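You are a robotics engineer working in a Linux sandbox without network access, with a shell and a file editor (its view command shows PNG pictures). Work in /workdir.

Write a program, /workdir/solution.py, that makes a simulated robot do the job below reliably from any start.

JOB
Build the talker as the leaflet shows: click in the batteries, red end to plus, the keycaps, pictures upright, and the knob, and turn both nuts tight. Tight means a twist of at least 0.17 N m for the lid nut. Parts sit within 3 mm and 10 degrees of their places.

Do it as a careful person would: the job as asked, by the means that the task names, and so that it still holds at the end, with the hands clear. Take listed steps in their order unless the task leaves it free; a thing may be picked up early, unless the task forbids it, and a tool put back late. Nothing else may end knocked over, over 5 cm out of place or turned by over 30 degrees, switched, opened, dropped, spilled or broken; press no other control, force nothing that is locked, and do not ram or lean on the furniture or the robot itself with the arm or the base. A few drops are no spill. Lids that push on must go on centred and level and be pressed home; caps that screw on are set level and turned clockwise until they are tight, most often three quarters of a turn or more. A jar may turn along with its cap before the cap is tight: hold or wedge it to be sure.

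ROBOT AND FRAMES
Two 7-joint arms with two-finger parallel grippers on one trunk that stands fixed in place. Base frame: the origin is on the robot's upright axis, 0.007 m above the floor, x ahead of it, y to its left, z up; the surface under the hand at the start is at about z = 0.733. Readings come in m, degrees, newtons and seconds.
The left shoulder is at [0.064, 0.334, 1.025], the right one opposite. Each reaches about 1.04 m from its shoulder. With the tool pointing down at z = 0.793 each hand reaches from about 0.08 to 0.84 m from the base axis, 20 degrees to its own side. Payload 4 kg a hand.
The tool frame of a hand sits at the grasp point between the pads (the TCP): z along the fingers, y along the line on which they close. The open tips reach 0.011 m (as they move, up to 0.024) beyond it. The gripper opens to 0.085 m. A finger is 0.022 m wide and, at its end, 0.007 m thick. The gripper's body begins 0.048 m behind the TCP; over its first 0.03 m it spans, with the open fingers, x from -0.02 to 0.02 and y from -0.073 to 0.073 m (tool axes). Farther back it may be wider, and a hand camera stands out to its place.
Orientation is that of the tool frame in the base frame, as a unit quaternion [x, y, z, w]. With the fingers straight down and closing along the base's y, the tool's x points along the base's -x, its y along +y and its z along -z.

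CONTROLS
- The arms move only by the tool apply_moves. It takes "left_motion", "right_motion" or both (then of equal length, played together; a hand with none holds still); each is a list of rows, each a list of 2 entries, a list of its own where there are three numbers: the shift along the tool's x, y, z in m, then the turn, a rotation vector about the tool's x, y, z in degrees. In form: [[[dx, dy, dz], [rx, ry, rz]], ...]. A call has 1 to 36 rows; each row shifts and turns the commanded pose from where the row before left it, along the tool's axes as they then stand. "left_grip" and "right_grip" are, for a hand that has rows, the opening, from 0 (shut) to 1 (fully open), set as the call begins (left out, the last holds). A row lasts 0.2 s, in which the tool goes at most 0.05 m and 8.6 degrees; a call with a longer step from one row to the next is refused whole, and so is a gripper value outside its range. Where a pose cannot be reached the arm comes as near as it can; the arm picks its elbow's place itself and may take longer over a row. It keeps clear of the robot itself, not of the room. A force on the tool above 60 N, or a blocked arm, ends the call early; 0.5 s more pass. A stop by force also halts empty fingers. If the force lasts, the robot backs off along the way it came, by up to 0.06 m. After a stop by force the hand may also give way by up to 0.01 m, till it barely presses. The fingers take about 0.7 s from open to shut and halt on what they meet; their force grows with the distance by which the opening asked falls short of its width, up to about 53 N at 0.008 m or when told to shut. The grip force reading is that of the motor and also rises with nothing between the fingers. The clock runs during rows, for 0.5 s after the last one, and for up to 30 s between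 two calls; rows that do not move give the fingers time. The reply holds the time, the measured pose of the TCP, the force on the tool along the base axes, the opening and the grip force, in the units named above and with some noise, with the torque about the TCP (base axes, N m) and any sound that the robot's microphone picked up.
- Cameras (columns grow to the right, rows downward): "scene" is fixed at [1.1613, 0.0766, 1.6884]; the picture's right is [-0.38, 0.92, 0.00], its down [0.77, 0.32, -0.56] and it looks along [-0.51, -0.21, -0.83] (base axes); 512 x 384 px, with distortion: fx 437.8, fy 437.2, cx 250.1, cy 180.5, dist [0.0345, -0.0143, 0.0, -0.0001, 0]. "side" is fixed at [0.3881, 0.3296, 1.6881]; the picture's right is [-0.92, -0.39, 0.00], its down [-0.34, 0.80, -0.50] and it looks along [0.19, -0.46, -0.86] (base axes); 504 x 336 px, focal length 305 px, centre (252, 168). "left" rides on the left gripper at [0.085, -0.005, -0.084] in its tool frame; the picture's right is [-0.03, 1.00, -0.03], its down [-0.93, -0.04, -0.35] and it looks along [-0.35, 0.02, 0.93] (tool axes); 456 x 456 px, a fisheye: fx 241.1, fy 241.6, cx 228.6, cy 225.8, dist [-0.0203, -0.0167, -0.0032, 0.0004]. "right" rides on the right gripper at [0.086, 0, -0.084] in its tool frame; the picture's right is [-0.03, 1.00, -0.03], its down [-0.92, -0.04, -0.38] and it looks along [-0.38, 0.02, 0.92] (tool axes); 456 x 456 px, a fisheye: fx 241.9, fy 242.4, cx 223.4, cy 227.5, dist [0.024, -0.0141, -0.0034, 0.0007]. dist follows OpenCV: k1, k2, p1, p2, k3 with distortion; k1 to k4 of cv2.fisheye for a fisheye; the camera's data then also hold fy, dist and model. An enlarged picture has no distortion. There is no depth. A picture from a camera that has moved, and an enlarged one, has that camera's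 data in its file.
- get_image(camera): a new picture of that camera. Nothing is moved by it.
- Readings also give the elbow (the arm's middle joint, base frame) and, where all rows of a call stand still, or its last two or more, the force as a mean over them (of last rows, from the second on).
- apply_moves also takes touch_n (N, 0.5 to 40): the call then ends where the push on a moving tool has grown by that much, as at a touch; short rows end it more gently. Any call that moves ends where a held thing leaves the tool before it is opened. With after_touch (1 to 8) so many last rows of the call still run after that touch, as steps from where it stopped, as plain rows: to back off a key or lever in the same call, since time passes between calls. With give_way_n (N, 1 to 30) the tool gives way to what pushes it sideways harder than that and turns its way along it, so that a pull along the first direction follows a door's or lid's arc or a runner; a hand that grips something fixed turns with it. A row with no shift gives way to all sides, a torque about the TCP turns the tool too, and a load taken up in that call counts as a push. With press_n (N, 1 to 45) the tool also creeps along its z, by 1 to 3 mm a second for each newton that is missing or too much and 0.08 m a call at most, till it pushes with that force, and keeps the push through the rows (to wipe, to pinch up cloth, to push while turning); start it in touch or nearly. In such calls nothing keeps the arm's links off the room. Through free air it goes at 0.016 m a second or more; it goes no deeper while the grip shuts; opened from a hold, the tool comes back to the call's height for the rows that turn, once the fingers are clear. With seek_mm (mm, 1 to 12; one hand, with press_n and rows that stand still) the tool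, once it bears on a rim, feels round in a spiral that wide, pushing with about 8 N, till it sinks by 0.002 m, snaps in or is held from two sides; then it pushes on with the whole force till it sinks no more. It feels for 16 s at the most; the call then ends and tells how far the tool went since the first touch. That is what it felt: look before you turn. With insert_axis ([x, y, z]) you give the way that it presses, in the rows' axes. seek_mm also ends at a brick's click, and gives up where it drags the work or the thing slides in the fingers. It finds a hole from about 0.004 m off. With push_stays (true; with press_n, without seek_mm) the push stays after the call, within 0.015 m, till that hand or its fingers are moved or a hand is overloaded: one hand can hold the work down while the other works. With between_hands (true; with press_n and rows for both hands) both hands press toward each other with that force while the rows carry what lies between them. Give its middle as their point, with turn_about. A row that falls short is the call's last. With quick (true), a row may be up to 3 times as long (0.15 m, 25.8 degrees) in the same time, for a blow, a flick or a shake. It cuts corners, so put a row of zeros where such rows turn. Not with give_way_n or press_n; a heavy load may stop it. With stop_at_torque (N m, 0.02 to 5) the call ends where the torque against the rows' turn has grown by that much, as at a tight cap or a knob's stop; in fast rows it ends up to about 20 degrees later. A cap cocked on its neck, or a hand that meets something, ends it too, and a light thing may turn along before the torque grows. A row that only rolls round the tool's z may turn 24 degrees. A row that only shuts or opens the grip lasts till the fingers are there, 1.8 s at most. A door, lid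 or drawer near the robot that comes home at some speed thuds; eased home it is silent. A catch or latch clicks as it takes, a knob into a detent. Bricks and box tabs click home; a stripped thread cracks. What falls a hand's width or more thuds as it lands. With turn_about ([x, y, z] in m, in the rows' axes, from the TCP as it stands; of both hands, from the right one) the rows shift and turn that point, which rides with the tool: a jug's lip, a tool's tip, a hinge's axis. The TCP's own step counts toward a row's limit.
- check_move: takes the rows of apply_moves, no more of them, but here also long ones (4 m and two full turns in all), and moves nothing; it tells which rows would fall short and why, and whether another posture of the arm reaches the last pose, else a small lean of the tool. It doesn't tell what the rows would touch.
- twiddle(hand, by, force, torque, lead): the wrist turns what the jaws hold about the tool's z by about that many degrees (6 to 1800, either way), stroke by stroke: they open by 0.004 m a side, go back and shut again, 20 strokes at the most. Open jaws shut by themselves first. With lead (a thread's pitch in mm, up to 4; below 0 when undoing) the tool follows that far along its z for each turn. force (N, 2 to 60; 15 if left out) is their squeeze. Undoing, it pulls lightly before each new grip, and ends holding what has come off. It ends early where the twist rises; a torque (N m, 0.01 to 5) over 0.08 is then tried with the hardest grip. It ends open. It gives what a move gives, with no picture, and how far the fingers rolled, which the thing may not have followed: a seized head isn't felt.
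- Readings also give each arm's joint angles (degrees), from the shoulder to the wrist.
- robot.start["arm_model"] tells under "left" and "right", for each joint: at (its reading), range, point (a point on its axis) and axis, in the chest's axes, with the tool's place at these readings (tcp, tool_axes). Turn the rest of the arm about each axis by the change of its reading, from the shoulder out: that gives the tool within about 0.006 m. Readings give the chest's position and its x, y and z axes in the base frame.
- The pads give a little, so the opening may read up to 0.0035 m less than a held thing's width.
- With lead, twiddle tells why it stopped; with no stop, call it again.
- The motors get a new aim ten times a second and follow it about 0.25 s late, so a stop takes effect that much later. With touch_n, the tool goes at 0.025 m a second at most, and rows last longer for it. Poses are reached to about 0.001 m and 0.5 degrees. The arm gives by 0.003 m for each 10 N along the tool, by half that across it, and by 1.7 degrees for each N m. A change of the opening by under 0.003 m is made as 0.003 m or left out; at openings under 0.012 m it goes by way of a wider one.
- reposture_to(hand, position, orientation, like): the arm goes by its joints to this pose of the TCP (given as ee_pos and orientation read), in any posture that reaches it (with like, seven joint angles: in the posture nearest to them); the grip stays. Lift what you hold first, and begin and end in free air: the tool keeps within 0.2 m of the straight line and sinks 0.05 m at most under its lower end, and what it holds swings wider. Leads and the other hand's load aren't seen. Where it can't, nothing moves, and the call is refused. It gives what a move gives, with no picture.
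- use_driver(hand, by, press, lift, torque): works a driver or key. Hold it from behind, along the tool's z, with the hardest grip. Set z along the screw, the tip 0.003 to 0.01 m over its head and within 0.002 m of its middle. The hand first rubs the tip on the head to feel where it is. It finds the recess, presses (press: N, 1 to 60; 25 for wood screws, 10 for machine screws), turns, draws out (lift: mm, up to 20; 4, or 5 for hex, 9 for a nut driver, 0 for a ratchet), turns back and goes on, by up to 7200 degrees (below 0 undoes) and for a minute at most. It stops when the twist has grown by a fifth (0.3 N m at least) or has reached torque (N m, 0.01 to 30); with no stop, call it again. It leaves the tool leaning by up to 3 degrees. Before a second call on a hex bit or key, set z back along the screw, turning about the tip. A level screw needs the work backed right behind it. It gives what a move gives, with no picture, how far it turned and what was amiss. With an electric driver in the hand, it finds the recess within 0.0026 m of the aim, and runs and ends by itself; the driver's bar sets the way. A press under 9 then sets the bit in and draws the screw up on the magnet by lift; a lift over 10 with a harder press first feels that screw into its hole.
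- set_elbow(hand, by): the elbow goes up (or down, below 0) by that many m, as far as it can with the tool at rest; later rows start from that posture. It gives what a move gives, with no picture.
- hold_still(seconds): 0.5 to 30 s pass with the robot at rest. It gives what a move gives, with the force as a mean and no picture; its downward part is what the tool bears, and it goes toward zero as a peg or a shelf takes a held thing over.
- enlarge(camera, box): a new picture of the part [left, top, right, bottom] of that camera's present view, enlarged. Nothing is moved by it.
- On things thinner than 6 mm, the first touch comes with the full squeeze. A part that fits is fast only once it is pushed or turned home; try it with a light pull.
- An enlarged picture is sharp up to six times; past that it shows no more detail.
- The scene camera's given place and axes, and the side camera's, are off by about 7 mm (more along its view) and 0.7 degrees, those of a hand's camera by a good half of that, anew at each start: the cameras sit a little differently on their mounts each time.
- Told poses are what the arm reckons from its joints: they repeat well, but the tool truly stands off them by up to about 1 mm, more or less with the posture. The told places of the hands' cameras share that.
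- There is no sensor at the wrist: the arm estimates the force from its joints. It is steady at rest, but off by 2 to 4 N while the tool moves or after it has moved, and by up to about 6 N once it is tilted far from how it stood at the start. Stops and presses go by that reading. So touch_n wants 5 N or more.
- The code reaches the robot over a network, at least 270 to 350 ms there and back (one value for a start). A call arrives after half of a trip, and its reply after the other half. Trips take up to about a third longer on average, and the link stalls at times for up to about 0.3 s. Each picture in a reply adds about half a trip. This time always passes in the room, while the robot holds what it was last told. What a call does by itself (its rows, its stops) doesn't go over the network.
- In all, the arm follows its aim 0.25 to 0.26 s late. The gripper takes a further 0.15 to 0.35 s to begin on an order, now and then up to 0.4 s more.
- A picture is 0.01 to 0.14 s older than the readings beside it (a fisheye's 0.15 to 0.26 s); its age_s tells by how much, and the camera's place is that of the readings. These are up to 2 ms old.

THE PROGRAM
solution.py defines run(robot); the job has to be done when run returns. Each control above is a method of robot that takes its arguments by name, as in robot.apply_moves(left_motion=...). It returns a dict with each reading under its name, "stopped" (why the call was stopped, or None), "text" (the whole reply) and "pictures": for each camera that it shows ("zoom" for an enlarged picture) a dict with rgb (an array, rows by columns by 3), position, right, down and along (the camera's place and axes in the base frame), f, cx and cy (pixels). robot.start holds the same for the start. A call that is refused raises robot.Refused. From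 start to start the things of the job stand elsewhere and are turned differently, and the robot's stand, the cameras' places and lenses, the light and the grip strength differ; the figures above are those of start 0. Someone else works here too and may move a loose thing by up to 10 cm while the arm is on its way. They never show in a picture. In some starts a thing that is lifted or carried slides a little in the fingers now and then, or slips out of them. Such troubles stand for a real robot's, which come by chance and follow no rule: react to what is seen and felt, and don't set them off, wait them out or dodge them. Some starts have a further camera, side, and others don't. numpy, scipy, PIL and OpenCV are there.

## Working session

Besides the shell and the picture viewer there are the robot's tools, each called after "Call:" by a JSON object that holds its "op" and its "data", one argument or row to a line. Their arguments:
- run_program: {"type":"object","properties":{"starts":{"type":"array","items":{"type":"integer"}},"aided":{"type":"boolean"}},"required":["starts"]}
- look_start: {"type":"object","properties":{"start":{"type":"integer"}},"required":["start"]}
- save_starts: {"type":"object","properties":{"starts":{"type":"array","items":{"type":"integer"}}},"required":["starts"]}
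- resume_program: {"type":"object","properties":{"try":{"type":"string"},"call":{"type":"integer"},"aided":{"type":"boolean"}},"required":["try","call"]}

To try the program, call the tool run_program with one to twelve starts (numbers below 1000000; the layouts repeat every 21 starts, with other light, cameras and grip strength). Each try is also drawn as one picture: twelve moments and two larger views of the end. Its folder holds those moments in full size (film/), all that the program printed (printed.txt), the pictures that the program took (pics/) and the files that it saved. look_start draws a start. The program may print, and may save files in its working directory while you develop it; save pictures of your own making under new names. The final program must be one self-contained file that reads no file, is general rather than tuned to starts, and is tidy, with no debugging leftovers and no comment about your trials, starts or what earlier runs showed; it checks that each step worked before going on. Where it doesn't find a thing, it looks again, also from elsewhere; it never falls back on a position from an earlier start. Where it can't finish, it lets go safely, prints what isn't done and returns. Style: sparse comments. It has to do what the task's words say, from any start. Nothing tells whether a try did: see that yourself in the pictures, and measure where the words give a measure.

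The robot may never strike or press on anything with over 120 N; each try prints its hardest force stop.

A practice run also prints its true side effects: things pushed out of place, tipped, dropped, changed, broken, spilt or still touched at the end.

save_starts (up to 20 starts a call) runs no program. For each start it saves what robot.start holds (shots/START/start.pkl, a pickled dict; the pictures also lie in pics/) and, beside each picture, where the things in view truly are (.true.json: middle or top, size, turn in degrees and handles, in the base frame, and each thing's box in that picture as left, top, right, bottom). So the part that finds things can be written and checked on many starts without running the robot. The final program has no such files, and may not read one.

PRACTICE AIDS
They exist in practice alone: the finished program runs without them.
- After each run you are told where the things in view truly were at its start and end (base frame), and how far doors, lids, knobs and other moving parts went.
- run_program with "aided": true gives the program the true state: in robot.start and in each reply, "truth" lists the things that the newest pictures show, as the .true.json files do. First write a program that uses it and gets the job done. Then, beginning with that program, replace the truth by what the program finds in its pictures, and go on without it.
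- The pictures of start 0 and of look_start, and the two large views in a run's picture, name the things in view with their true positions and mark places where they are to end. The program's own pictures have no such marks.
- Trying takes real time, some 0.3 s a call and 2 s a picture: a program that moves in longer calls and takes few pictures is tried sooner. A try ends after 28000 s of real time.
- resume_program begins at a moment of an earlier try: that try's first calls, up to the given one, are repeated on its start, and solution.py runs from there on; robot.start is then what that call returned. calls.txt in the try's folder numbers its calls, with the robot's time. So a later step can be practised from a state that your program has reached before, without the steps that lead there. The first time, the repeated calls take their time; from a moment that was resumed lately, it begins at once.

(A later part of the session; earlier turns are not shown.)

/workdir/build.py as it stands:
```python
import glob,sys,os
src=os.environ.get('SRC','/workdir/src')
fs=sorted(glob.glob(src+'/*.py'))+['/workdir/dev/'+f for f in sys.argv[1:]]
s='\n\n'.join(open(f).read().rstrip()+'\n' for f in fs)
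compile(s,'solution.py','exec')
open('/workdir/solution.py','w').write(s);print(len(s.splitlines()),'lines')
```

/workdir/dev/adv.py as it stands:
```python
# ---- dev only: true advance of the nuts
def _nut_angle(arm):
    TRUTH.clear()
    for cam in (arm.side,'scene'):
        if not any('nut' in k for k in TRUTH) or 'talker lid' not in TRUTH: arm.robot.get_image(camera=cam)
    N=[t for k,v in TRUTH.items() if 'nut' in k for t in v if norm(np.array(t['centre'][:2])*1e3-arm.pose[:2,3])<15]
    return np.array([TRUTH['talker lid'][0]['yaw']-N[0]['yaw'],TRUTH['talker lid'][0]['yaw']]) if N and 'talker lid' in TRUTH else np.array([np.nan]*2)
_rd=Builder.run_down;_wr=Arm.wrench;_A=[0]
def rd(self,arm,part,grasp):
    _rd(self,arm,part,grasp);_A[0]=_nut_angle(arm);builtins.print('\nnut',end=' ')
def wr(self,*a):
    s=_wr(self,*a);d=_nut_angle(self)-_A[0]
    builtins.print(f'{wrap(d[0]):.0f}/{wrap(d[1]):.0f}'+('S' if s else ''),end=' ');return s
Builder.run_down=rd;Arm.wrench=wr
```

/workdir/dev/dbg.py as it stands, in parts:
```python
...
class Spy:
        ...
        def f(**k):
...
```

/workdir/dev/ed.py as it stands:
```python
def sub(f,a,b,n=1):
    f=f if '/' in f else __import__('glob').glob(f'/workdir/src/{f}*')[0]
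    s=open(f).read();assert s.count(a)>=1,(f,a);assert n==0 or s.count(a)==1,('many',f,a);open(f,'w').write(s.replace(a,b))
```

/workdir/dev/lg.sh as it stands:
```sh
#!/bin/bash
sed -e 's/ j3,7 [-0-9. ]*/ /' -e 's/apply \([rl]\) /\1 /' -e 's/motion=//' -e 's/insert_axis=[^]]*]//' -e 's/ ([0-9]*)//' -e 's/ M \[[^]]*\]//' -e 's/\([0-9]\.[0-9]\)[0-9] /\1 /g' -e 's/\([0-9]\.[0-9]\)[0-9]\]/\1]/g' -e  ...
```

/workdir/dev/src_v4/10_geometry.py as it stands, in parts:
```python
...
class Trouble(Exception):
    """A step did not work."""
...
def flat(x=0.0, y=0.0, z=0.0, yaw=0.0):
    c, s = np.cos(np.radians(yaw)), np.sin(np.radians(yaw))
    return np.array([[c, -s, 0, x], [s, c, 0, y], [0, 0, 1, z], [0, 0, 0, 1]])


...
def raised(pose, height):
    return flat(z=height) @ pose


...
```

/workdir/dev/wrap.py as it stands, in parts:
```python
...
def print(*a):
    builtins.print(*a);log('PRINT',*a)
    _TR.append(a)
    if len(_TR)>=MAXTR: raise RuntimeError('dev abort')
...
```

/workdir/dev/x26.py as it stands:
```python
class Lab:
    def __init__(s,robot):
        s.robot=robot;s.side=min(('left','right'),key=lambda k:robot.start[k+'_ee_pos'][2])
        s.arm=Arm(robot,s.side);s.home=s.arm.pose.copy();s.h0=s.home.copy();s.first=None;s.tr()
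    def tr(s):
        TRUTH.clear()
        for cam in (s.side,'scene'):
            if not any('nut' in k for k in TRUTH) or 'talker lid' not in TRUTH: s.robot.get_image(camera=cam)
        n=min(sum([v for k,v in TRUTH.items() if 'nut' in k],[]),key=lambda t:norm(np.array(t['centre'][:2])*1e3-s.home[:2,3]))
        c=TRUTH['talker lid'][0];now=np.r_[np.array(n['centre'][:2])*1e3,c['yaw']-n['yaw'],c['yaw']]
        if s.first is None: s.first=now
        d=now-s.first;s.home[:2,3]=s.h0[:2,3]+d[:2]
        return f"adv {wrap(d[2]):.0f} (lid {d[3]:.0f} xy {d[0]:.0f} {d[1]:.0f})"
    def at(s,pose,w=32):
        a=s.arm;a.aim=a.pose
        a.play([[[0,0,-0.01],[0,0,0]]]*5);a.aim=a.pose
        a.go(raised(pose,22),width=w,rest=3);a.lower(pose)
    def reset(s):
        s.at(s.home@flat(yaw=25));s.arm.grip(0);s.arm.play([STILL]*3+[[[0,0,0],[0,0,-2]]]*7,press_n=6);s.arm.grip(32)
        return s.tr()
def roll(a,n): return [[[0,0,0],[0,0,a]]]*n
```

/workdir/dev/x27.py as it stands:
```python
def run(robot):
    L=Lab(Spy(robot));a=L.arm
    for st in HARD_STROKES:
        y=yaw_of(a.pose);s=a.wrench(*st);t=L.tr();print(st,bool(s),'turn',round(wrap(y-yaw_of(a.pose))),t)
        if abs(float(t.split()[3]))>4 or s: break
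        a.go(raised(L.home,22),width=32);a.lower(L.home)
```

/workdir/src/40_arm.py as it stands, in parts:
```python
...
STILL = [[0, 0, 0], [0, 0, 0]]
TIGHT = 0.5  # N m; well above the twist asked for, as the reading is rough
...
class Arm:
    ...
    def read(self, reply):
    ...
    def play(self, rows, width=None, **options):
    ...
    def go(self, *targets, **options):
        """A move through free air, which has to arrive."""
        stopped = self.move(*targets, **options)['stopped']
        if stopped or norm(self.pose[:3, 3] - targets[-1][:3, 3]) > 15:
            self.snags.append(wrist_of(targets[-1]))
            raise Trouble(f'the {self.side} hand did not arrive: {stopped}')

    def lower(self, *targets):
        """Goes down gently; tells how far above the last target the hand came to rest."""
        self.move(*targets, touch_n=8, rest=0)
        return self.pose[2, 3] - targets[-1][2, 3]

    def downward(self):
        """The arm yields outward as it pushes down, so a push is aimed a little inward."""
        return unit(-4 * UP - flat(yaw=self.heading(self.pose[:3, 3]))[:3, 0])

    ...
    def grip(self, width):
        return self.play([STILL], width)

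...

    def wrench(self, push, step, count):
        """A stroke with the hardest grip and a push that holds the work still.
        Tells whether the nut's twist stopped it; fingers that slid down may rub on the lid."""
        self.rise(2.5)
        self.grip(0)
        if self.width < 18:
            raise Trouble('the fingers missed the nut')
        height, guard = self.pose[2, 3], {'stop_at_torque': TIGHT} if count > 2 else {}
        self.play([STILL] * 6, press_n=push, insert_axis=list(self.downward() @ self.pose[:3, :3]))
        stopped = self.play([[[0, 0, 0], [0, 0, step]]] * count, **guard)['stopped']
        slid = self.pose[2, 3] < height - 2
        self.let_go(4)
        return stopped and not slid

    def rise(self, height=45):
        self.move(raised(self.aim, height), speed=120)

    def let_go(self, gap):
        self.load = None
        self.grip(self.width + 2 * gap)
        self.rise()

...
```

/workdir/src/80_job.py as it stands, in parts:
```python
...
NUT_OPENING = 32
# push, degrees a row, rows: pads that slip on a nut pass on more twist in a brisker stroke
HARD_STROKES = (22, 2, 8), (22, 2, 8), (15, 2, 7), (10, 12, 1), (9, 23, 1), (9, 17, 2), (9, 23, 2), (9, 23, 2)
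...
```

```bash
cd /workdir; for r in 078 076 074; do echo == $r; sed -e 's/ j3,7 .*//' -e 's/apply \([rl]\) /\1 /' -e 's/motion=//' -e 's/insert_axis=[^]]*]//' -e 's/ ([0-9]*)//' -e 's/,//g' runs/${r}_start9/log.txt | grep -B1 -A1 press_n | grep -v "^--" | cut -c1-150 | tail -18; done; echo 073;  sed -e 's/ j3,7 .*//' -e 's/apply \([rl]\) /\1 /' -e 's/motion=//' -e 's/insert_axis=[^]]*]//' -e 's/ ([0-9]*)//' -e 's/,//g' runs/073_start9/log.txt | grep -B1 -A1 press_n | grep -v "^--" | cut -c1-150 | head -9
```

```text
== 078
22 1283.7 l 1 grip=0.0 [678.20 68.70 808.20 yaw -68.08 tilt 0.26] F [-2.1 -0.3 0.3] M [0.27 0.2 -0.01] w 23.6 26.3
23 1285.7 l press_n=15  6 [678.00 68.60 803.40 yaw -68.08 tilt 0.57] F [-0.9 -0.7 11.8] M [0.17 0.14 0.1] w 23.6 26.5
24 1288.3 l stop_at_torque=0.5 7 [678.20 66.20 803.40 yaw -81.56 tilt 0.57] F [3.2 -4.6 10.9] M [0.19 0.24 0.31] w 24.0 27.1
31 1297.7 l 1 grip=0.0 [678.00 69.60 808.70 yaw -67.83 tilt 0.26] F [-0.5 -1.7 -0.1] M [0.51 0.04 0.08] w 23.6 27.0
32 1299.7 l press_n=10  6 [677.80 69.70 808.50 yaw -67.98 tilt 0.46] F [-1.3 -1.2 10.4] M [0.57 0.03 0.07] w 23.6 27.3
33 1300.8 l 1 [678.00 69.50 806.20 yaw -79.77 tilt 0.36] F [0.2 -2.1 7.3] M [0.6 -0.18 0.13] w 24.0 26.5
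40 1310.3 l 1 grip=0.0 [677.90 69.30 808.90 yaw -68.24 tilt 0.36] F [0.1 -0.9 -1.5] M [0.29 0.14 0.12] w 23.6 26.8
41 1312.3 l press_n=9  6 [677.80 69.40 808.80 yaw -68.24 tilt 0.26] F [-0.5 -0.6 9.1] M [0.4 0.2 0.04] w 23.6 27.1
42 1313.5 l 1 [678.10 69.90 805.20 yaw -90.81 tilt 0.26] F [0.2 -1.4 6.1] M [0.26 -0.15 0.27] w 24.0 26.5
49 1323.1 l 1 grip=0.0 [677.80 69.30 808.90 yaw -68.08 tilt 0.16] F [-2.5 -1.5 0.8] M [0.41 0.12 0.0] w 24.0 26.7
50 1325.1 l press_n=9  6 [677.70 69.40 808.80 yaw -68.08 tilt 0.57] F [-3.1 -0.7 10.1] M [0.44 0.02 -0.04] w 24.0 26.7
51 1326.4 l 2 [678.30 69.90 804.50 yaw -101.61 tilt 0.47] F [-0.2 -1.0 5.2] M [0.22 0.05 0.26] w 24.0 26.9
58 1336.6 l 1 grip=0.0 [678.00 69.70 808.20 yaw -68.24 tilt 0.26] F [-2.3 -1.2 -0.3] M [0.45 0.04 -0.03] w 24.0 26.3
59 1338.7 l press_n=9  6 [677.80 69.70 808.10 yaw -68.24 tilt 0.36] F [-2.5 -0.6 10.1] M [0.48 0.01 -0.03] w 24.0 26.5
60 1340.2 l 2 [679.00 70.20 803.50 yaw -113.67 tilt 0.51] F [2.4 -1.4 4.2] M [0.12 -0.21 0.32] w 24.0 27.2
67 1350.8 l 1 grip=0.0 [677.80 69.60 808.50 yaw -67.98 tilt 0.16] F [-0.4 -1.1 0.1] M [0.38 -0.06 0.05] w 24.0 26.6
68 1352.8 l press_n=9  6 [677.60 69.70 808.40 yaw -67.98 tilt 0.41] F [0.4 -1.3 9.0] M [0.31 0.06 0.12] w 24.0 27.2
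69 1354.4 l 2 [679.50 71.20 804.00 yaw -113.51 tilt 0.46] F [3.2 -1.2 3.0] M [0.2 -0.29 0.26] w 24.0 26.8
== 076
22 1284.7 l 1 grip=0.0 [677.80 69.10 808.50 yaw -68.08 tilt 0.16] F [0.3 -0.2 -0.7] M [0.16 0.28 -0.06] w 23.6 27.2
23 1286.9 l press_n=12  7 [677.40 69.20 806.50 yaw -68.08 tilt 0.57] F [-0.7 -1.2 11.2] M [0.19 0.29 0.01] w 23.6 26.7
24 1289.5 l stop_at_torque=0.5 7 [677.50 69.80 803.70 yaw -81.73 tilt 0.62] F [2.5 -2.6 6.1] M [0.27 0.14 0.39] w 24.0 26.7
31 1299.0 l 1 grip=0.0 [677.60 69.00 808.80 yaw -67.67 tilt 0.11] F [2.0 -1.8 -0.3] M [0.44 0.21 0.03] w 23.6 26.7
32 1301.2 l press_n=12  7 [677.60 69.00 807.90 yaw -67.83 tilt 0.69] F [1.0 -1.0 11.0] M [0.59 0.0 0.01] w 23.6 26.5
33 1302.3 l 1 [677.70 69.20 805.10 yaw -79.70 tilt 0.58] F [1.4 0.1 9.4] M [0.12 -0.1 0.21] w 24.0 26.8
40 1312.1 l 1 grip=0.0 [677.70 69.40 808.30 yaw -67.98 tilt 0.32] F [1.0 -2.1 -1.3] M [0.5 -0.24 0.17] w 23.6 26.6
41 1314.3 l press_n=12  7 [677.40 69.40 805.90 yaw -68.08 tilt 0.46] F [0.4 -0.8 10.7] M [0.53 -0.08 0.02] w 23.6 27.0
42 1315.5 l 1 [677.60 69.60 803.60 yaw -90.97 tilt 0.26] F [4.2 -2.6 10.0] M [0.6 0.21 0.27] w 24.0 26.5
49 1325.1 l 1 grip=0.0 [677.10 69.70 808.60 yaw -67.98 tilt 0.11] F [-1.6 -2.3 -0.4] M [0.51 0.15 0.0] w 24.0 27.2
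50 1327.3 l press_n=12  7 [677.00 69.70 807.10 yaw -67.83 tilt 0.69] F [-1.6 -2.7 11.4] M [0.45 0.14 0.02] w 24.0 26.7
51 1328.5 l 2 [677.60 69.50 803.40 yaw -101.77 tilt 0.58] F [4.0 -3.4 6.5] M [0.29 0.08 0.39] w 24.0 26.5
58 1338.5 l 1 grip=0.0 [677.40 69.30 808.50 yaw -68.08 tilt 0.11] F [-1.0 -1.4 0.7] M [0.62 0.18 0.22] w 24.0 27.0
59 1340.7 l press_n=12  7 [676.90 69.20 807.20 yaw -67.99 tilt 0.58] F [-1.4 -1.1 11.6] M [0.7 0.1 0.33] w 24.0 27.2
60 1342.4 l 2 [677.90 69.60 803.60 yaw -113.41 tilt 0.62] F [2.8 -2.9 5.0] M [0.34 -0.04 0.43] w 24.0 27.3
67 1352.6 l 1 grip=0.0 [677.50 69.20 808.60 yaw -68.08 tilt 0.36] F [-0.5 -1.5 0.8] M [0.41 0.1 -0.13] w 24.0 26.6
68 1354.8 l press_n=12  7 [677.50 69.20 807.70 yaw -67.83 tilt 0.51] F [-1.4 -0.8 12.2] M [0.31 0.01 0.01] w 24.0 26.6
69 1356.4 l 2 [677.90 69.90 803.70 yaw -113.42 tilt 0.47] F [0.4 -2.2 5.9] M [0.34 -0.2 0.37] w 23.6 26.5
== 074
45 1327.0 l 1 grip=0.0 [677.10 69.30 809.10 yaw -67.98 tilt 0.26] F [-2.1 -1.2 0.6] M [0.55 0.04 0.11] w 24.0 27.0
46 1329.5 l press_n=12  8 [677.10 69.10 806.10 yaw -68.08 tilt 0.72] F [-1.9 -1.7 11.3] M [0.46 0.07 0.25] w 24.0 26.4
47 1330.5 l 1 [677.10 69.40 803.80 yaw -82.46 tilt 0.57] F [-0.2 -1.4 7.8] M [0.36 0.13 0.37] w 24.0 26.4
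53 1339.0 l 1 grip=0.0 [677.10 69.20 808.90 yaw -68.24 tilt 0.11] F [0.3 -1.8 -1.4] M [0.41 -0.04 0.01] w 24.0 26.4
54 1341.5 l press_n=12  8 [677.00 68.90 805.90 yaw -68.24 tilt 0.57] F [-1.1 -1.9 10.6] M [0.31 0.04 0.19] w 24.0 27.1
55 1342.5 l 1 [677.00 69.30 803.60 yaw -82.62 tilt 0.34] F [0.1 -0.4 8.7] M [0.17 -0.02 0.32] w 23.6 26.9
61 1350.8 l 1 grip=0.0 [677.10 69.00 808.40 yaw -67.98 tilt 0.36] F [-2.4 -0.2 0.2] M [0.38 -0.02 0.14] w 24.0 27.1
62 1353.3 l press_n=12  8 [677.10 69.20 805.50 yaw -67.83 tilt 0.62] F [-1.7 -0.8 11.5] M [0.2 0.18 0.2] w 24.0 26.6
63 1354.3 l 1 [677.10 70.00 803.70 yaw -82.46 tilt 0.34] F [-0.6 -0.2 9.5] M [0.28 0.15 0.33] w 23.6 26.4
69 1362.5 l 1 grip=0.0 [677.00 68.70 808.80 yaw -67.98 tilt 0.23] F [-1.1 -0.4 0.8] M [0.5 0.08 0.13] w 24.0 26.7
70 1364.9 l press_n=12  8 [677.10 69.00 807.40 yaw -67.99 tilt 0.72] F [-0.3 -1.4 11.0] M [0.33 0.19 0.26] w 24.0 27.2
71 1366.1 l 1 [677.00 69.60 803.50 yaw -91.14 tilt 0.47] F [0.7 -0.9 6.5] M [0.3 0.01 0.48] w 24.0 27.1
77 1374.7 l 1 grip=0.0 [677.30 68.80 808.70 yaw -67.82 tilt 0.23] F [-1.0 -2.5 -0.4] M [0.55 0.17 0.17] w 24.0 27.1
78 1377.1 l press_n=12  8 [677.20 68.50 807.00 yaw -67.73 tilt 0.73] F [-0.4 -1.7 11.2] M [0.53 0.25 0.2] w 24.0 26.9
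79 1378.3 l 1 [677.40 69.80 803.70 yaw -90.65 tilt 0.23] F [1.6 -1.8 6.2] M [0.27 0.0 0.45] w 24.0 26.9
85 1386.8 l 1 grip=0.0 [677.30 68.90 808.90 yaw -68.24 tilt 0.34] F [-2.1 -0.5 0.3] M [0.18 0.12 -0.1] w 24.0 26.7
86 1389.2 l press_n=12  8 [677.00 69.10 807.80 yaw -68.14 tilt 0.73] F [-1.0 -2.1 11.6] M [0.14 0.09 0.14] w 24.0 26.8
87 1390.5 l 1 [677.20 70.30 803.50 yaw -91.13 tilt 0.26] F [0.7 0.2 6.3] M [0.18 0.01 0.39] w 24.0 26.3
073
3 1253.8 l 1 grip=0.0 [678.50 69.10 806.40 yaw -67.98 tilt 0.11] F [0.0 -2.4 -0.6] M [0.48 0.03 0.24] w 24.0 26.5
4 1255.8 l press_n=12  6 [678.50 68.80 804.70 yaw -67.98 tilt 0.46] F [-1.6 -1.7 10.8] M [0.49 0.12 0.23] w 24.0 26.4
5 1257.2 l 2 [678.50 68.30 803.50 yaw -113.92 tilt 0.36] F [0.6 -2.1 8.6] M [0.22 0.1 0.41] w 24.0 26.4
11 1266.2 l 1 grip=0.0 [678.80 68.70 805.90 yaw -68.24 tilt 0.36] F [1.8 -1.3 -1.0] M [0.43 0.1 0.31] w 24.0 26.6
12 1268.3 l press_n=12  6 [678.30 68.70 804.80 yaw -67.98 tilt 0.34] F [1.7 -0.8 10.7] M [0.45 -0.02 0.36] w 24.0 26.8
13 1269.8 l 2 [678.20 67.70 803.50 yaw -113.41 tilt 0.34] F [4.5 -3.1 9.5] M [0.37 0.1 0.38] w 23.6 26.9
19 1279.0 l 1 grip=0.0 [678.40 69.10 806.80 yaw -68.08 tilt 0.23] F [-0.2 -0.5 -0.3] M [0.33 0.23 0.22] w 23.6 26.5
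20 1281.0 l press_n=12  6 [678.20 69.00 805.40 yaw -67.83 tilt 0.62] F [-0.3 0.0 10.9] M [0.23 0.28 0.19] w 23.6 26.9
21 1282.6 l 2 [678.70 69.50 803.60 yaw -113.67 tilt 0.51] F [2.3 -2.2 9.9] M [0.28 0.0 0.25] w 23.6 26.9
```

```bash
cd /workdir; grep -n "twiddle(" dev/x*.py | cut -c1-220; for r in runs/05[2-9]* runs/06* runs/070*; do echo "== $r"; head -c 900 $r/printed.txt; done
```

```text
dev/x10.py:19:        s=a.twiddle(50);tr(f'tw {s}')
dev/x13.py:12:        r=arm.read(robot.twiddle(hand='right',by=by,lead=1.0,torque=tq));arm.aim=arm.pose
dev/x16.py:7:        r=arm.read(robot.twiddle(hand='left',by=16,lead=1.0,torque=tq,force=60));arm.aim=arm.pose
dev/x28.py:20:            else: r=a.read(robot.twiddle(hand=a.side,by=40,lead=1.0,torque=0.3));a.aim=a.pose
dev/x3.py:59:                o=R.read(robot.twiddle(hand='right',by=1800,lead=1.0,force=25,torque=0.25));log(o['text'][-600:]);log('left',R.pose[:3,3]-T[:3,3])
dev/x4.py:38:    o=R.read(R.robot.twiddle(hand='right',**k));R.aim=R.pose
dev/x5.py:38:    o=R.read(R.robot.twiddle(hand='right',**k));R.aim=R.pose
dev/x6.py:38:    o=R.read(R.robot.twiddle(hand='right',**k));R.aim=R.pose
== runs/052_start7
Traceback (most recent call last):
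  File "solution.py", line 1827, in run
    print(tr())
          ~~^^
  File "solution.py", line 1815, in tr
    n=min(sum([v for k,v in TRUTH.items() if 'nut' in k],[]),key=lambda t:norm(np.array(t['centre'][:2])*1e3-home[:2,3]))
ValueError: min() iterable argument is empty
== runs/053_start7
[]
tq 0.03 p 0 c 0 g 0.0 STOP turn 0.1 dz -0.9 Fz -0.1 Mz 0.0 -0.01 -0.01 open -0.01 []
tq 0.06 p 0 c 0 g 0.0 - turn 22.4 dz -0.2 Fz -0.8 Mz -0.02 -0.01 -0.02 open -0.02 []
tq 0.1 p 0 c 0 g 0.0 STOP turn 4.1 dz -1.5 Fz -0.6 Mz -0.15 -0.02 -0.02 open -0.02 []
tq 0.1 p 10 c 1 g 22.9 STOP turn 6.8 dz -3.0 Fz -1.5 Mz -0.03 -0.02 0.02 open 0.02 []
tq 0.15 p 10 c 1 g 22.4 STOP turn 7.7 dz -2.7 Fz 0.3 Mz -0.08 -0.01 0.02 open 0.02 []
tq 0.2 p 10 c 1 g 22.3 STOP turn 8.7 dz -3.3 Fz -1.3 Mz -0.1 0.09 0.08 open 0.07 []
tq 0.25 p 10 c 1 g 23.0 - turn 22.2 dz -3.6 Fz 9.4 Mz 0.04 0.05 0.02 open -0.03 []
tq 0.3 p 10 c 1 g 22.9 - turn 21.9 dz 0.1 Fz 10.2 Mz 0.07 0.05 0.05 open -0.03 []
tq 0.35 p 10 c 1 g 22.6 STOP turn 8.4 dz 0.0 Fz 0.7 Mz -0.29 -0.07 -0.06 open -0.07 []
tq 0.4 p 10 c 1 g 22.2 - turn 21.4 dz -4.0 Fz 9.5 Mz -0.23 0.04 0.04 open -0.06 []
tq 0.2 p 6 c 1 g 22.1 STOP turn 15.7 dz -0.1 Fz 1.== runs/054_start7
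[-3.7, -4.3, 20.1]
tq 0.1 c 1 g 22.6 STOP turn 3.7 Mz -0.06 -0.18
tq 0.15 c 1 g 22.5 STOP turn 2.3 Mz -0.05 -0.04
tq 0.2 c 1 g 22.2 STOP turn 3.3 Mz -0.08 -0.02
tq 0.25 c 1 g 22.8 - turn 19.9 Mz 0.0 -0.09
tq 0.3 c 1 g 23.0 - turn 19.9 Mz 0.08 -0.03
twiddle 0.12 the twist at the wrist rose to the torque asked for 1.0 2 [0.09, 0.03, -0.25]
twiddle 0.17 None 16.0 1 [0.0, -0.12, -0.08]
twiddle 0.2 None 16.0 1 [-0.23, 0.16, -0.19]
twiddle 0.25 None 16.0 1 [-0.18, -0.11, -0.02]
twiddle 0.3 None 16.0 1 [-0.15, -0.1, -0.06]
twiddle 0.4 None 16.0 1 [0.02, 0.26, -0.09]
tq 0.1 c 1 g 23.2 STOP turn 2.3 Mz 0.02 -0.18
tq 0.15 c 1 g 23.2 STOP turn 13.0 Mz -0.01 -0.01
tq 0.17 c 1 g 22.5 STOP turn 2.5 Mz -0.19 -0.17
tq 0.2 c 1 g 22.4 STOP turn 7.9 Mz -0.05 -0.05
tq 0.22 c 1 g 22.5 STOP turn 2.4 Mz 0.0 0.0
tq 0.25 c 1 g 22.4 - turn 19.7 Mz -0.08 0.0
tq 0.3 c 1 g 22.4 - turn 20.0 Mz -0.03 0.12
tq 0.05 c 0 == runs/055_start7
[-3.7, -4.3, 20.1]
turn 1 [0.12, 0.03, 0.06, 0.13, 0.03, 0.08, -0.09, -0.01, -0.01, -0.03, 0.11, 0.12] 0.038
turn 0 [-0.05, 0.05, 0.09, 0.04, -0.23, -0.09, -0.02, -0.1, -0.16, -0.16, -0.04, -0.13] -0.068
turn 1 [-0.1, -0.03, 0.17, -0.07, 0.04, -0.02, -0.12, -0.01, 0.05, 0.15, 0.15, 0.1] 0.037
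turn 0 [0.07, -0.14, -0.21, -0.14, -0.07, 0.02, -0.06, -0.1, -0.12, -0.15, -0.12, -0.09] -0.107
push 23.3 0:-0.8 0.1:0.2 0.1:1.9 0.1:3.2 0.1:4.5 0.1:5.9 0.1:7.4 0.1:8.6 0.5:9.2 2.2:9.7 2.7:10.0 4.4:9.8 5.0:9.7
push 23.1 0:1.4 0.0:2.4 0.0:3.8 0.0:5.3 0.1:6.5 0.1:7.9 0.1:9.4 0.1:10.6 0.1:11.9 0.1:13.4 0.1:14.7 0.1:15.9 0.1:17.5
push 22.9 0:9.3 0.0:10.3 0.0:11.1 0.0:12.5 0.0:14.1 0.0:15.5 0.0:16.7 0.0:18.1 0.0:19.6 0.0:20.8 0.0:22.4 0.0:23.8 0.0:25.0
== runs/056_start7
air [-0.1, -0.14, -0.16, -0.03, 0.06, 0.02, 0.05, -0.01, -0.09, -0.1, -0.06, -0.05] -0.046 F [-0.   0.3 -1. ] w 12.1 [710.40 237.40 824.90 yaw -131.23 tilt 0.11]
w 12 z 8.399999999999977 8.100000000000023 [-6.1, 2.4, 38.4]
top [-0.04, 0.0, -0.05, -0.2, -0.08, -0.11, -0.15, -0.29, -0.05, 0.03, 0.03, 0.03] -0.076 F [-2.9  0.5 16.8] w 12.1 [717.40 233.90 808.70 yaw -131.33 tilt 0.73]
air [0.0, -0.1, -0.08, -0.18, -0.17, -0.08, 0.12, -0.1, 0.01, -0.11, -0.06, -0.19] -0.085 F [-0.4  0.8 -0.8] w 16.8 [710.90 237.10 824.70 yaw -131.23 tilt 0.26]
w 17 z 8.699999999999932 8.0 [-11.7, 1.6, 43.0]
top [-0.12, -0.04, -0.15, -0.04, 0.03, -0.08, -0.07, -0.05, -0.11, 0.02, 0.02, 0.07] -0.036 F [-1.4  0.6  8.9] w 16.299999999999997 [717.20 234.10 808.80 yaw -130.71 tilt 1.04]
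air [0.01, -0.01, 0.03, -0.02, -0.1, -0.06, -0.15, -0.11, -0.04, -0.16, -0.02, -0.05] -0.063 F [ 0.4  0.3 -0.6] w 19.5999999999999== runs/057_start10
w 34 g 29.1 F0 1.2 F [33.9, 34.5, 35.3] Z [0.2, 1.8, 2.8] mu 0.59 T 0.41
== runs/057_start14
w 34 g 36.1 F0 2.2 F [43.3, 44.7, 48.1] Z [0.3, 0.3, 0.3] mu 0.64 T 0.55
== runs/057_start18
w 34 g 24.7 F0 0.5 F [0.5, 0.8, 0.5] Z [0, 1.3, 3.3] mu 0.0 T 0.0
== runs/057_start4
w 34 g 21.7 F0 1.1 F [23.7, 24.9, 24.3] Z [0.1, 1.8, 2.4] mu 0.53 T 0.28
== runs/057_start6
w 34 g 25.9 F0 2.3 F [19.9, 20.0, 19.8] Z [0.3, 1.7, 3.3] mu 0.34 T 0.21
== runs/057_start9
w 34 g 26.7 F0 1.7 F [12.2, 13.0, 13.1] Z [0.1, 1.1, 2.7] mu 0.21 T 0.14
== runs/058_start7
== runs/059_start7
air [-0.16, -0.24, -0.14, -0.03, -0.0, -0.01, -0.03, 0.02, -0.09, -0.1, 0.01, 0.0] -0.037 F [ 0.2 -0.1 -1.2] w 0.0 [697.80 252.40 824.50 yaw -140.85 tilt 0.34] r 20.2
z 2.3999999999999773 2.2999999999999545
[-7.4, -0.8, 37.1] [691.40 242.00 802.20 yaw -104.95 tilt 1.95]
ledge [0.04, 0.12, 0.08, 0.13, 0.25, 0.13, 0.18, 0.09, 0.08, 0.17, 0.16, 0.21] 0.148 F [-7.8 -1.8 38.5] w 0.0 [696.40 248.30 802.20 yaw -140.83 tilt 2.11] r 18.3
air [-0.01, -0.17, -0.04, -0.11, -0.19, -0.24, -0.18, 0.1, 0.04, -0.18, -0.1, 0.05] -0.085 F [-0.7  0.3 -0.6] w 0.0 [698.70 252.40 824.90 yaw -141.10 tilt 0.16] r 19.6
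z 7.899999999999977 2.2000000000000455
[-10.7, 3.1, 38.1] [689.40 242.30 802.10 yaw -105.11 tilt 1.94]
ledge [0.12, 0.16, 0.18, 0.18, 0.06, 0.25, 0.36, 0.23, 0.35, 0.38, 0.22, 0.27] 0.248 F [-11.7  -1.5  40. ] w 0.0 [693.80 249.20 802.20 yaw -140.72 tilt 1.97] r 20.9
== runs/060_start9
nut-lid 166.0 lid -93.0 at [689. 256. 786.]
pinch nut-lid 153.0 lid -93.0 at [689. 256. 786.]
F 10 z 2.8 2.8 nut in tool [  0.11 -19.94] [ -4.44 -17.79] f [-1.1 -4.6  8.7] m -0.00 nut-lid 153.0 lid -93.0 at [689. 257. 786.]
F 15 z 3.0 2.7 nut in tool [  0.53 -19.63] [ -5.35 -17.31] f [-1.6 -5.4 14.7] m 0.25 nut-lid 153.0 lid -93.0 at [689. 257. 786.]
F 20 z 2.8 2.7 nut in tool [ -0.27 -19.68] [ -5.94 -17.09] f [-4.3 -6.4 21.2] m 0.17 nut-lid 153.0 lid -93.0 at [690. 257. 786.]
F 25 z 2.9 2.8 nut in tool [ -0.35 -19.83] [ -7.11 -17.56] f [-8.1 -5.  25.7] m 0.29 nut-lid 154.0 lid -94.0 at [690. 257. 786.]
F 30 z 2.9 2.5 nut in tool [ -0.18 -19.47] [ -6.78 -17.25] f [-4.4 -5.  29.6] m 0.35 nut-lid 154.0 lid -94.0 at [690. 257. 786.]
F 35 z 3.1 2.7 nut in tool [ -0.25 -18.93] [ -6.89 -16.87] f [-7.1 -6.4 35.8] m 0.16 nut-lid 153.0 lid -94.0 at [691. 257. 786.]
F 40 z 2.7 2.5 nut in tool [  0== runs/061_start11
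nut-lid -120 lid -65.0
0.9 M 0.33 Fz 25.8 nut-lid -121 lid -65.0 
2.7 M 0.08 Fz 24.1 nut-lid -123 lid -65.0 
3.9 M 0.34 Fz 23.4 nut-lid -124 lid -65.0 
5.4 M 0.35 Fz 25.1 nut-lid -126 lid -65.0 
6.9 M 0.39 Fz 24.7 nut-lid -127 lid -65.0 
8.6 M 0.4 Fz 26.0 nut-lid -129 lid -65.0 
9.7 M 0.23 Fz 23.8 nut-lid -130 lid -65.0 
11.5 M 0.44 Fz 25.4 nut-lid -132 lid -65.0 
12.8 M 0.41 Fz 26.2 nut-lid -133 lid -65.0 
14.3 M 0.53 Fz 21.8 nut-lid -134 lid -65.0 
15.7 M 0.61 Fz 21.6 nut-lid -135 lid -65.0 
17.3 M 0.63 Fz 26.2 nut-lid -137 lid -65.0 
18.4 M 0.67 Fz 21.5 nut-lid -138 lid -65.0 
20.2 M 0.62 Fz 25.7 nut-lid -138 lid -66.0 
21.6 M 0.48 Fz 20.6 nut-lid -139 lid -66.0 
23.1 M 0.05 Fz 22.6 nut-lid -140 lid -66.0 
24.6 M 0.5 Fz 25.5 nut-lid -142 lid -66.0 
25.8 M 0.55 Fz 19.8 nut-lid -142 lid -66.0 
27.4 M 0.41 Fz 18.9 nut-lid -143 lid -66.0 
28.9 M 0.65 Fz 19.4 nut-lid -144 lid -66.0 
30.3 M== runs/062_start11
Traceback (most recent call last):
  File "solution.py", line 1821, in run
    other.go(raised(hand,120),raised(hand,25),width=0)
    ~~~~~~~~^^^^^^^^^^^^^^^^^^^^^^^^^^^^^^^^^^^^^^^^^^
  File "solution.py", line 844, in go
    raise Trouble(f'the {self.side} hand did not arrive: {stopped}')
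<run_path>.Trouble: the left hand did not arrive: None
== runs/063_start11
[3.0, 0.0, 0.0]
open [-0.14, -0.12, 0.0, -0.3, -0.2, -0.04, -0.11, -0.06, -0.08, -0.06]
M 0.13 0.1 -0.16 d 0.26 adv 3 lid -64.0 
M -0.14 -0.13 -0.22 d 0.09 adv 5 lid -64.0 
M 0.11 -0.01 -0.2 d 0.19 adv 6 lid -64.0 
M 0.18 0.06 -0.15 d 0.21 adv 8 lid -64.0 
M 0.13 0.14 -0.06 d 0.20 adv 10 lid -64.0 
M 0.38 0.2 -0.12 d 0.32 adv 12 lid -64.0 
M 0.58 0.49 -0.17 d 0.66 adv 12 lid -64.0 
M 0.66 0.48 0.13 d 0.35 adv 13 lid -64.0 
M 0.68 0.5 -0.02 d 0.52 adv 13 lid -64.0 
M 0.69 0.5 -0.27 d 0.77 adv 14 lid -64.0 
M 0.84 -0.08 -0.16 d 0.08 adv 15 lid -64.0 
M 0.97 0.75 -0.05 d 0.80 adv 15 lid -64.0 
M 0.77 0.44 -0.06 d 0.50 adv 16 lid -64.0 
M 0.61 0.69 -0.17 d 0.86 adv 16 lid -64.0 
M 0.78 0.59 -0.26 d 0.85 adv 15 lid -64.0 
M 0.8 0.57 0.06 d 0.51 adv 15 lid -64.0 
M 1.07 0.87 -0.22 d 1.09 adv 16 lid -64.0 
M 1.06 0.89 -0.13 d 1.02 adv 16 lid -64.0 
M 0.82 0.54 -0.27 d 0.81 adv 15 lid -64.0 
M 0== runs/064_start11
nut-lid -120.0 lid -65.0 at [600.  38. 781.]
0.05 0.12 nut-lid -126.0 lid -65. nut-lid -126.0 lid -65.0 at [600.  38. 781.] None
-0.02 0.02 nut-lid -131.0 lid -65. nut-lid -131.0 lid -65.0 at [600.  38. 781.] None
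0.12 0.09 nut-lid -137.0 lid -65. nut-lid -137.0 lid -65.0 at [600.  38. 781.] None
-0.08 0.66 nut-lid -140.0 lid -67. nut-lid -140.0 lid -67.0 at [601.  39. 781.] None
-0.11 0.54 nut-lid -145.0 lid -67. nut-lid -145.0 lid -68.0 at [600.  38. 781.] None
0.18 0.75 nut-lid -147.0 lid -70. nut-lid -147.0 lid -71.0 at [600.  38. 781.] None
-0.13 0.79 nut-lid -151.0 lid -72. nut-lid -151.0 lid -73.0 at [600.  37. 781.] None
-0.36 0.74 nut-lid -153.0 lid -75. nut-lid -153.0 lid -76.0 at [600.  37. 781.] None
== runs/065_start9
nut-lid 166.0 lid -93.0 at [689. 256. 786.]
6 [0.7 0.  6.4] 0.1 nut-lid 165.0 lid -92.0 at [685. 256. 786.]
10 [-1.3 -7.  10.2] 0.14 nut-lid 163.0 lid -92.0 at [685. 256. 786.]
15 [-2.7 -5.7 15. ] 0.14 nut-lid 161.0 lid -92.0 at [685. 256. 786.]
20 [-2.7 -5.8 20.4] 0.19 nut-lid 159.0 lid -92.0 at [686. 256. 786.]
25 [-5.1 -6.2 25.4] 0.32 nut-lid 157.0 lid -92.0 at [686. 256. 786.]
30 [-7.1 -4.7 29.3] 0.25 nut-lid 156.0 lid -93.0 at [686. 256. 786.]
38 [-8.6 -5.8 39.1] 0.25 nut-lid 156.0 lid -93.0 at [687. 256. 786.]
45 [-12.8  -4.6  47.6] 0.22 nut-lid 153.0 lid -93.0 at [688. 256. 786.]
pinch nut-lid 153.0 lid -93.0 at [688. 256. 786.]
== runs/066_start9
v1 adv 15 (lid 0 xy 0 1) adv 16 (lid 0 xy 0 1) reset adv 16 (lid 0 xy 0 1)
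v2 adv 25 (lid 0 xy 1 1) adv 27 (lid -1 xy 1 1) reset adv 27 (lid -1 xy 1 1)
v3 adv 28 (lid -1 xy 1 1) adv 29 (lid -1 xy 1 1) reset adv 29 (lid -1 xy 1 1)
[-6.7, -4.5, 37.4]
[-12.0, -5.3, 38.0]
v4 adv 29 (lid -1 xy 2 1) adv 30 (lid 0 xy 1 2) reset adv 30 (lid 0 xy 1 2)
0.0 21.2
2.4 18.9
v5 adv 30 (lid -4 xy 15 1) adv 29 (lid -8 xy 28 0) reset adv 29 (lid -8 xy 28 0)
v6 adv 29 (lid -8 xy 28 0) reset adv 29 (lid -8 xy 28 0)
== runs/067_start9
P12 g16.1 2x17 turn 34 sank 2.9 M 0.21 0.11   adv 11 (lid -1 xy 0 1)
P20 g16.2 12x1 turn 12 sank 3.6 M 0.0 0.29   adv 12 (lid -1 xy 0 1)
P20 g16.1 12x1 turn 12 sank 2.9 M 0.18 0.27   adv 12 (lid -1 xy 1 1)
P20 g15.6 16x1 turn 16 sank 2.5 M 0.18 0.27   adv 15 (lid -1 xy 1 1)
P20 g15.8 16x1 turn 16 sank 3.2 M -0.02 0.09   adv 15 (lid -1 xy 1 1)
P20 g16.0 23x1 turn 23 sank 3.3 M 0.07 0.04   adv 19 (lid -1 xy 2 1)
P20 g15.9 23x1 turn 23 sank 3.1 M 0.15 0.19   adv 20 (lid -1 xy 2 1)
P20 g15.8 23x1 turn 23 sank 3.5 M 0.23 0.14   adv 21 (lid -1 xy 3 1)
P20 g16.5 23x2 turn 46 sank 3.6 M 0.22 0.08   adv 21 (lid -1 xy 3 1)
P20 g26.7 -23x1 turn -23 sank 3.4 M 0.09 -0.2   adv 21 (lid -1 xy 3 1)
P20 g27.5 -23x1 turn -22 sank 2.8 M 0.33 -0.15   adv 12 (lid -1 xy 3 1)
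== runs/068_start11
== runs/069_start9
True turn 23 adv 11 (lid -1 xy 0 1)
True turn 23 adv 14 (lid -1 xy 1 1)
True turn 23 adv 15 (lid -1 xy 1 1)
== runs/070_start11
False turn 24 adv 23 (lid -1 xy 2 3)
False turn 3 adv 25 (lid -2 xy 4 5)
False turn 2 adv 26 (lid -3 xy 6 7)
```

```bash
cd /workdir; cat > dev/x30.py <<'EOF'
def adv(L): return float(L.tr().split()[1])
def stroke(L,push,dz,step,count,start=0,width=0):
    a=L.arm;h=L.home@flat(yaw=start)
    a.go(raised(h,22),width=32);a.lower(raised(h,dz));a.grip(width)
    if push: a.play([STILL]*6,press_n=push,insert_axis=list(a.downward()@a.pose[:3,:3]))
    r=a.play(roll(step,count));f=r[a.side+'_ft_force'][2];a.let_go(4)
    return adv(L),f
def reset(L):
    d=adv(L);n=0
    while d>14 and n<6: d,_=stroke(L,(12,16,8)[n%3],-2.3,-23,2,46);n+=1
    m=0
    while d<9 and m<4: d,_=stroke(L,0,0,3,15);m+=1
    return d,n
def run(robot):
    L=Lab(Spy(robot))
    for P in PLAN:
        d,n=reset(L)
        print(P,f'back{n} from {d:.0f}:',*['%.0f(F%.0f)'%stroke(L,*P) for k in range(2)])
PLAN=[(0,0,23,2),(0,-1.5,23,2),(4,-2.3,23,2),(8,-2.3,23,2),(12,-2.3,23,2),(16,-2.3,23,2),(22,-2.3,23,2),(12,-2.3,3,15),(12,-2.3,8,6),(12,-2.3,15,3),(0,3,23,2),(6,-2.3,23,2),(10,-2.3,23,2),(14,-2.3,23,2)]
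EOF
python3 build.py dbg.py x26.py x30.py
```

```text
1870 lines
```

Call:
{"op": "resume_program", "data": {
  "try": "071_start9",
  "call": 470,
  "aided": true
}}

```text
start 9: the program ran to its end; ended at 1936 s after 448 calls; force stops 0; side effects: none; picture: runs/079_start9/film.png
truly, at the start (base frame, m): talker case middle [0.698, 0.161, 0.768], turned -94.0 degrees; speaker middle [0.526, 0.577, 0.757], turned 114.0 degrees; switch board middle [0.881, -0.101, 0.756], turned -80.0 degrees; talker lid middle [0.644, 0.411, 0.766], turned -179.0 degrees; battery middle [0.566, 0.036, 0.754], turned -33.0 degrees; battery middle [0.711, -0.114, 0.754], turned 176.0 degrees; more keycap middle [0.592, -0.141, 0.755], turned -2.0 degrees; drink keycap middle [0.478, 0.506, 0.755], turned -78.0 degrees; eat keycap middle [0.676, 0.006, 0.755], turned -67.0 degrees; yes keycap middle [0.706, -0.295, 0.755], turned 97.0 degrees; no keycap middle [0.597, 0.604, 0.755], turned -133.0 degrees; help keycap middle [0.524, 0.205, 0.755], turned 108.0 degrees; lid nut middle [0.633, -0.235, 0.753], turned 141.0 degrees; lid nut middle [0.51, 0.32, 0.753], turned 139.0 degrees; volume knob middle [0.774, -0.065, 0.755], turned -158.0 degrees; battery rest middle [0.613, -0.043, 0.751], turned -77.0 degrees
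truly, at the end (base frame, m): talker case middle [0.696, 0.161, 0.768], turned -94.0 degrees; talker lid middle [0.696, 0.161, 0.779], turned -94.0 degrees; more keycap middle [0.695, 0.216, 0.779], turned -95.0 degrees; drink keycap middle [0.691, 0.162, 0.779], turned -94.0 degrees; eat keycap middle [0.687, 0.108, 0.779], turned -95.0 degrees; yes keycap middle [0.645, 0.219, 0.779], turned -94.0 degrees; no keycap middle [0.641, 0.166, 0.779], turned -94.0 degrees; help keycap middle [0.637, 0.112, 0.779], turned -94.0 degrees; lid nut middle [0.691, 0.256, 0.786], turned 101.0 degrees; lid nut middle [0.677, 0.068, 0.786], turned 69.0 degrees; volume knob middle [0.774, -0.065, 0.755], turned -158.0 degrees; battery rest middle [0.613, -0.043, 0.751], turned -77.0 degrees; leaflet middle [0.99, 0.253, 0.879], turned -71.0 degrees
(0, 0, 23, 2) back0 from 14: 15(F-1) 15(F-1)
(0, -1.5, 23, 2) back1 from 14: 15(F-1) 15(F0)
(4, -2.3, 23, 2) back1 from 13: 21(F3) 25(F3)
(8, -2.3, 23, 2) back1 from 9: 24(F8) 27(F7)
(12, -2.3, 23, 2) back1 from 14: 25(F12) 27(F12)
(16, -2.3, 23, 2) back2 from 14: 26(F15) 29(F16)
(22, -2.3, 23, 2) back2 from 14: 24(F22) 25(F23)
(12, -2.3, 3, 15) back1 from 14: 18(F12) 20(F10)
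(12, -2.3, 8, 6) back1 from 14: 18(F12) 20(F12)
(12, -2.3, 15, 3) back1 from 14: 26(F10) 30(F9)
(0, 3, 23, 2) back2 from 14: 16(F1) 15(F-1)
(6, -2.3, 23, 2) back1 from 14: 25(F7) 28(F4)
(10, -2.3, 23, 2) back2 from 10: 25(F9) 29(F8)
(14, -2.3, 23, 2) back2 from 10: 22(F14) 27(F13)
```

```bash
cd /workdir/dev; python3 - <<'EOF'
from ed import sub
s=open('/workdir/src/40_arm.py').read()
old=s[s.index('    def wrench(self'):s.index('    def rise(self')]
sub('40',old,'''    def wrench(self, step, count):
        """A stroke with the hardest grip and a push that holds the work still; tells whether the nut
        stopped it. Slick pads get a nut further in brisk steps, with the fingertips on the lid."""
        height, push, guard = (-3, 12, {}) if step > 5 else (2.5, 22, {'stop_at_torque': TIGHT})
        self.rise(height)
        self.grip(0)
        if self.width < 18:
            raise Trouble('the fingers missed the nut')
        before = self.pose
        self.play([STILL] * 7, press_n=push, insert_axis=list(self.downward() @ self.pose[:3, :3]))
        stopped = self.play([[[0, 0, 0], [0, 0, step]]] * count, **guard)['stopped']
        slid = self.pose[2, 3] < before[2, 3] - 2
        self.let_go(4)
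        return stopped and not slid

''')
s=open('/workdir/src/80_job.py').read()
old=s[s.index('# push, degrees a row'):s.index('\nLoad = ')]
sub('80',old,'''HARD_STROKES = (2, 8), (2, 7), (2, 7), (10, 1), (18, 1), (16, 3), (16, 3), (23, 2)  # degrees a row, rows
''')
EOF
cd ..; python3 build.py dbg.py x26.py x27.py
```

```text
1857 lines
```

Call:
{"op": "resume_program", "data": {
  "try": "071_start9",
  "call": 470,
  "aided": true
}}

```text
start 9: the program ran to its end; ended at 1367 s after 74 calls; force stops 0; side effects: none; picture: runs/080_start9/film.png
truly, at the start (base frame, m): talker case middle [0.698, 0.161, 0.768], turned -94.0 degrees; speaker middle [0.526, 0.577, 0.757], turned 114.0 degrees; switch board middle [0.881, -0.101, 0.756], turned -80.0 degrees; talker lid middle [0.644, 0.411, 0.766], turned -179.0 degrees; battery middle [0.566, 0.036, 0.754], turned -33.0 degrees; battery middle [0.711, -0.114, 0.754], turned 176.0 degrees; more keycap middle [0.592, -0.141, 0.755], turned -2.0 degrees; drink keycap middle [0.478, 0.506, 0.755], turned -78.0 degrees; eat keycap middle [0.676, 0.006, 0.755], turned -67.0 degrees; yes keycap middle [0.706, -0.295, 0.755], turned 97.0 degrees; no keycap middle [0.597, 0.604, 0.755], turned -133.0 degrees; help keycap middle [0.524, 0.205, 0.755], turned 108.0 degrees; lid nut middle [0.633, -0.235, 0.753], turned 141.0 degrees; lid nut middle [0.51, 0.32, 0.753], turned 139.0 degrees; volume knob middle [0.774, -0.065, 0.755], turned -158.0 degrees; battery rest middle [0.613, -0.043, 0.751], turned -77.0 degrees
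truly, at the end (base frame, m): talker case middle [0.696, 0.161, 0.768], turned -94.0 degrees; talker lid middle [0.696, 0.161, 0.779], turned -94.0 degrees; more keycap middle [0.695, 0.215, 0.779], turned -95.0 degrees; drink keycap middle [0.691, 0.161, 0.779], turned -95.0 degrees; eat keycap middle [0.686, 0.108, 0.779], turned -95.0 degrees; yes keycap middle [0.645, 0.219, 0.779], turned -95.0 degrees; no keycap middle [0.641, 0.165, 0.779], turned -95.0 degrees; help keycap middle [0.637, 0.112, 0.779], turned -94.0 degrees; lid nut middle [0.691, 0.256, 0.786], turned 100.0 degrees; lid nut middle [0.676, 0.068, 0.786], turned 68.0 degrees; volume knob middle [0.774, -0.065, 0.755], turned -158.0 degrees; battery rest middle [0.613, -0.043, 0.751], turned -77.0 degrees; leaflet middle [0.99, 0.253, 0.879], turned -71.0 degrees
(2, 8) False turn 16 adv 8 (lid 0 xy 0 0)
(2, 7) False turn 14 adv 9 (lid 0 xy -1 0)
(2, 7) False turn 14 adv 9 (lid 0 xy -2 0)
(10, 1) False turn 10 adv 9 (lid 0 xy -2 0)
(18, 1) False turn 18 adv 11 (lid 0 xy -2 0)
(16, 3) False turn 48 adv 25 (lid 0 xy -2 0)
(16, 3) False turn 48 adv 27 (lid 0 xy -2 0)
(23, 2) False turn 46 adv 28 (lid 0 xy -2 0)
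```

```bash
cd /workdir; python3 build.py dbg.py wrap.py adv.py; df -h /workdir | tail -1
```

```text
1877 lines
/dev/vda        252G  9.7G   72G  12% /
```

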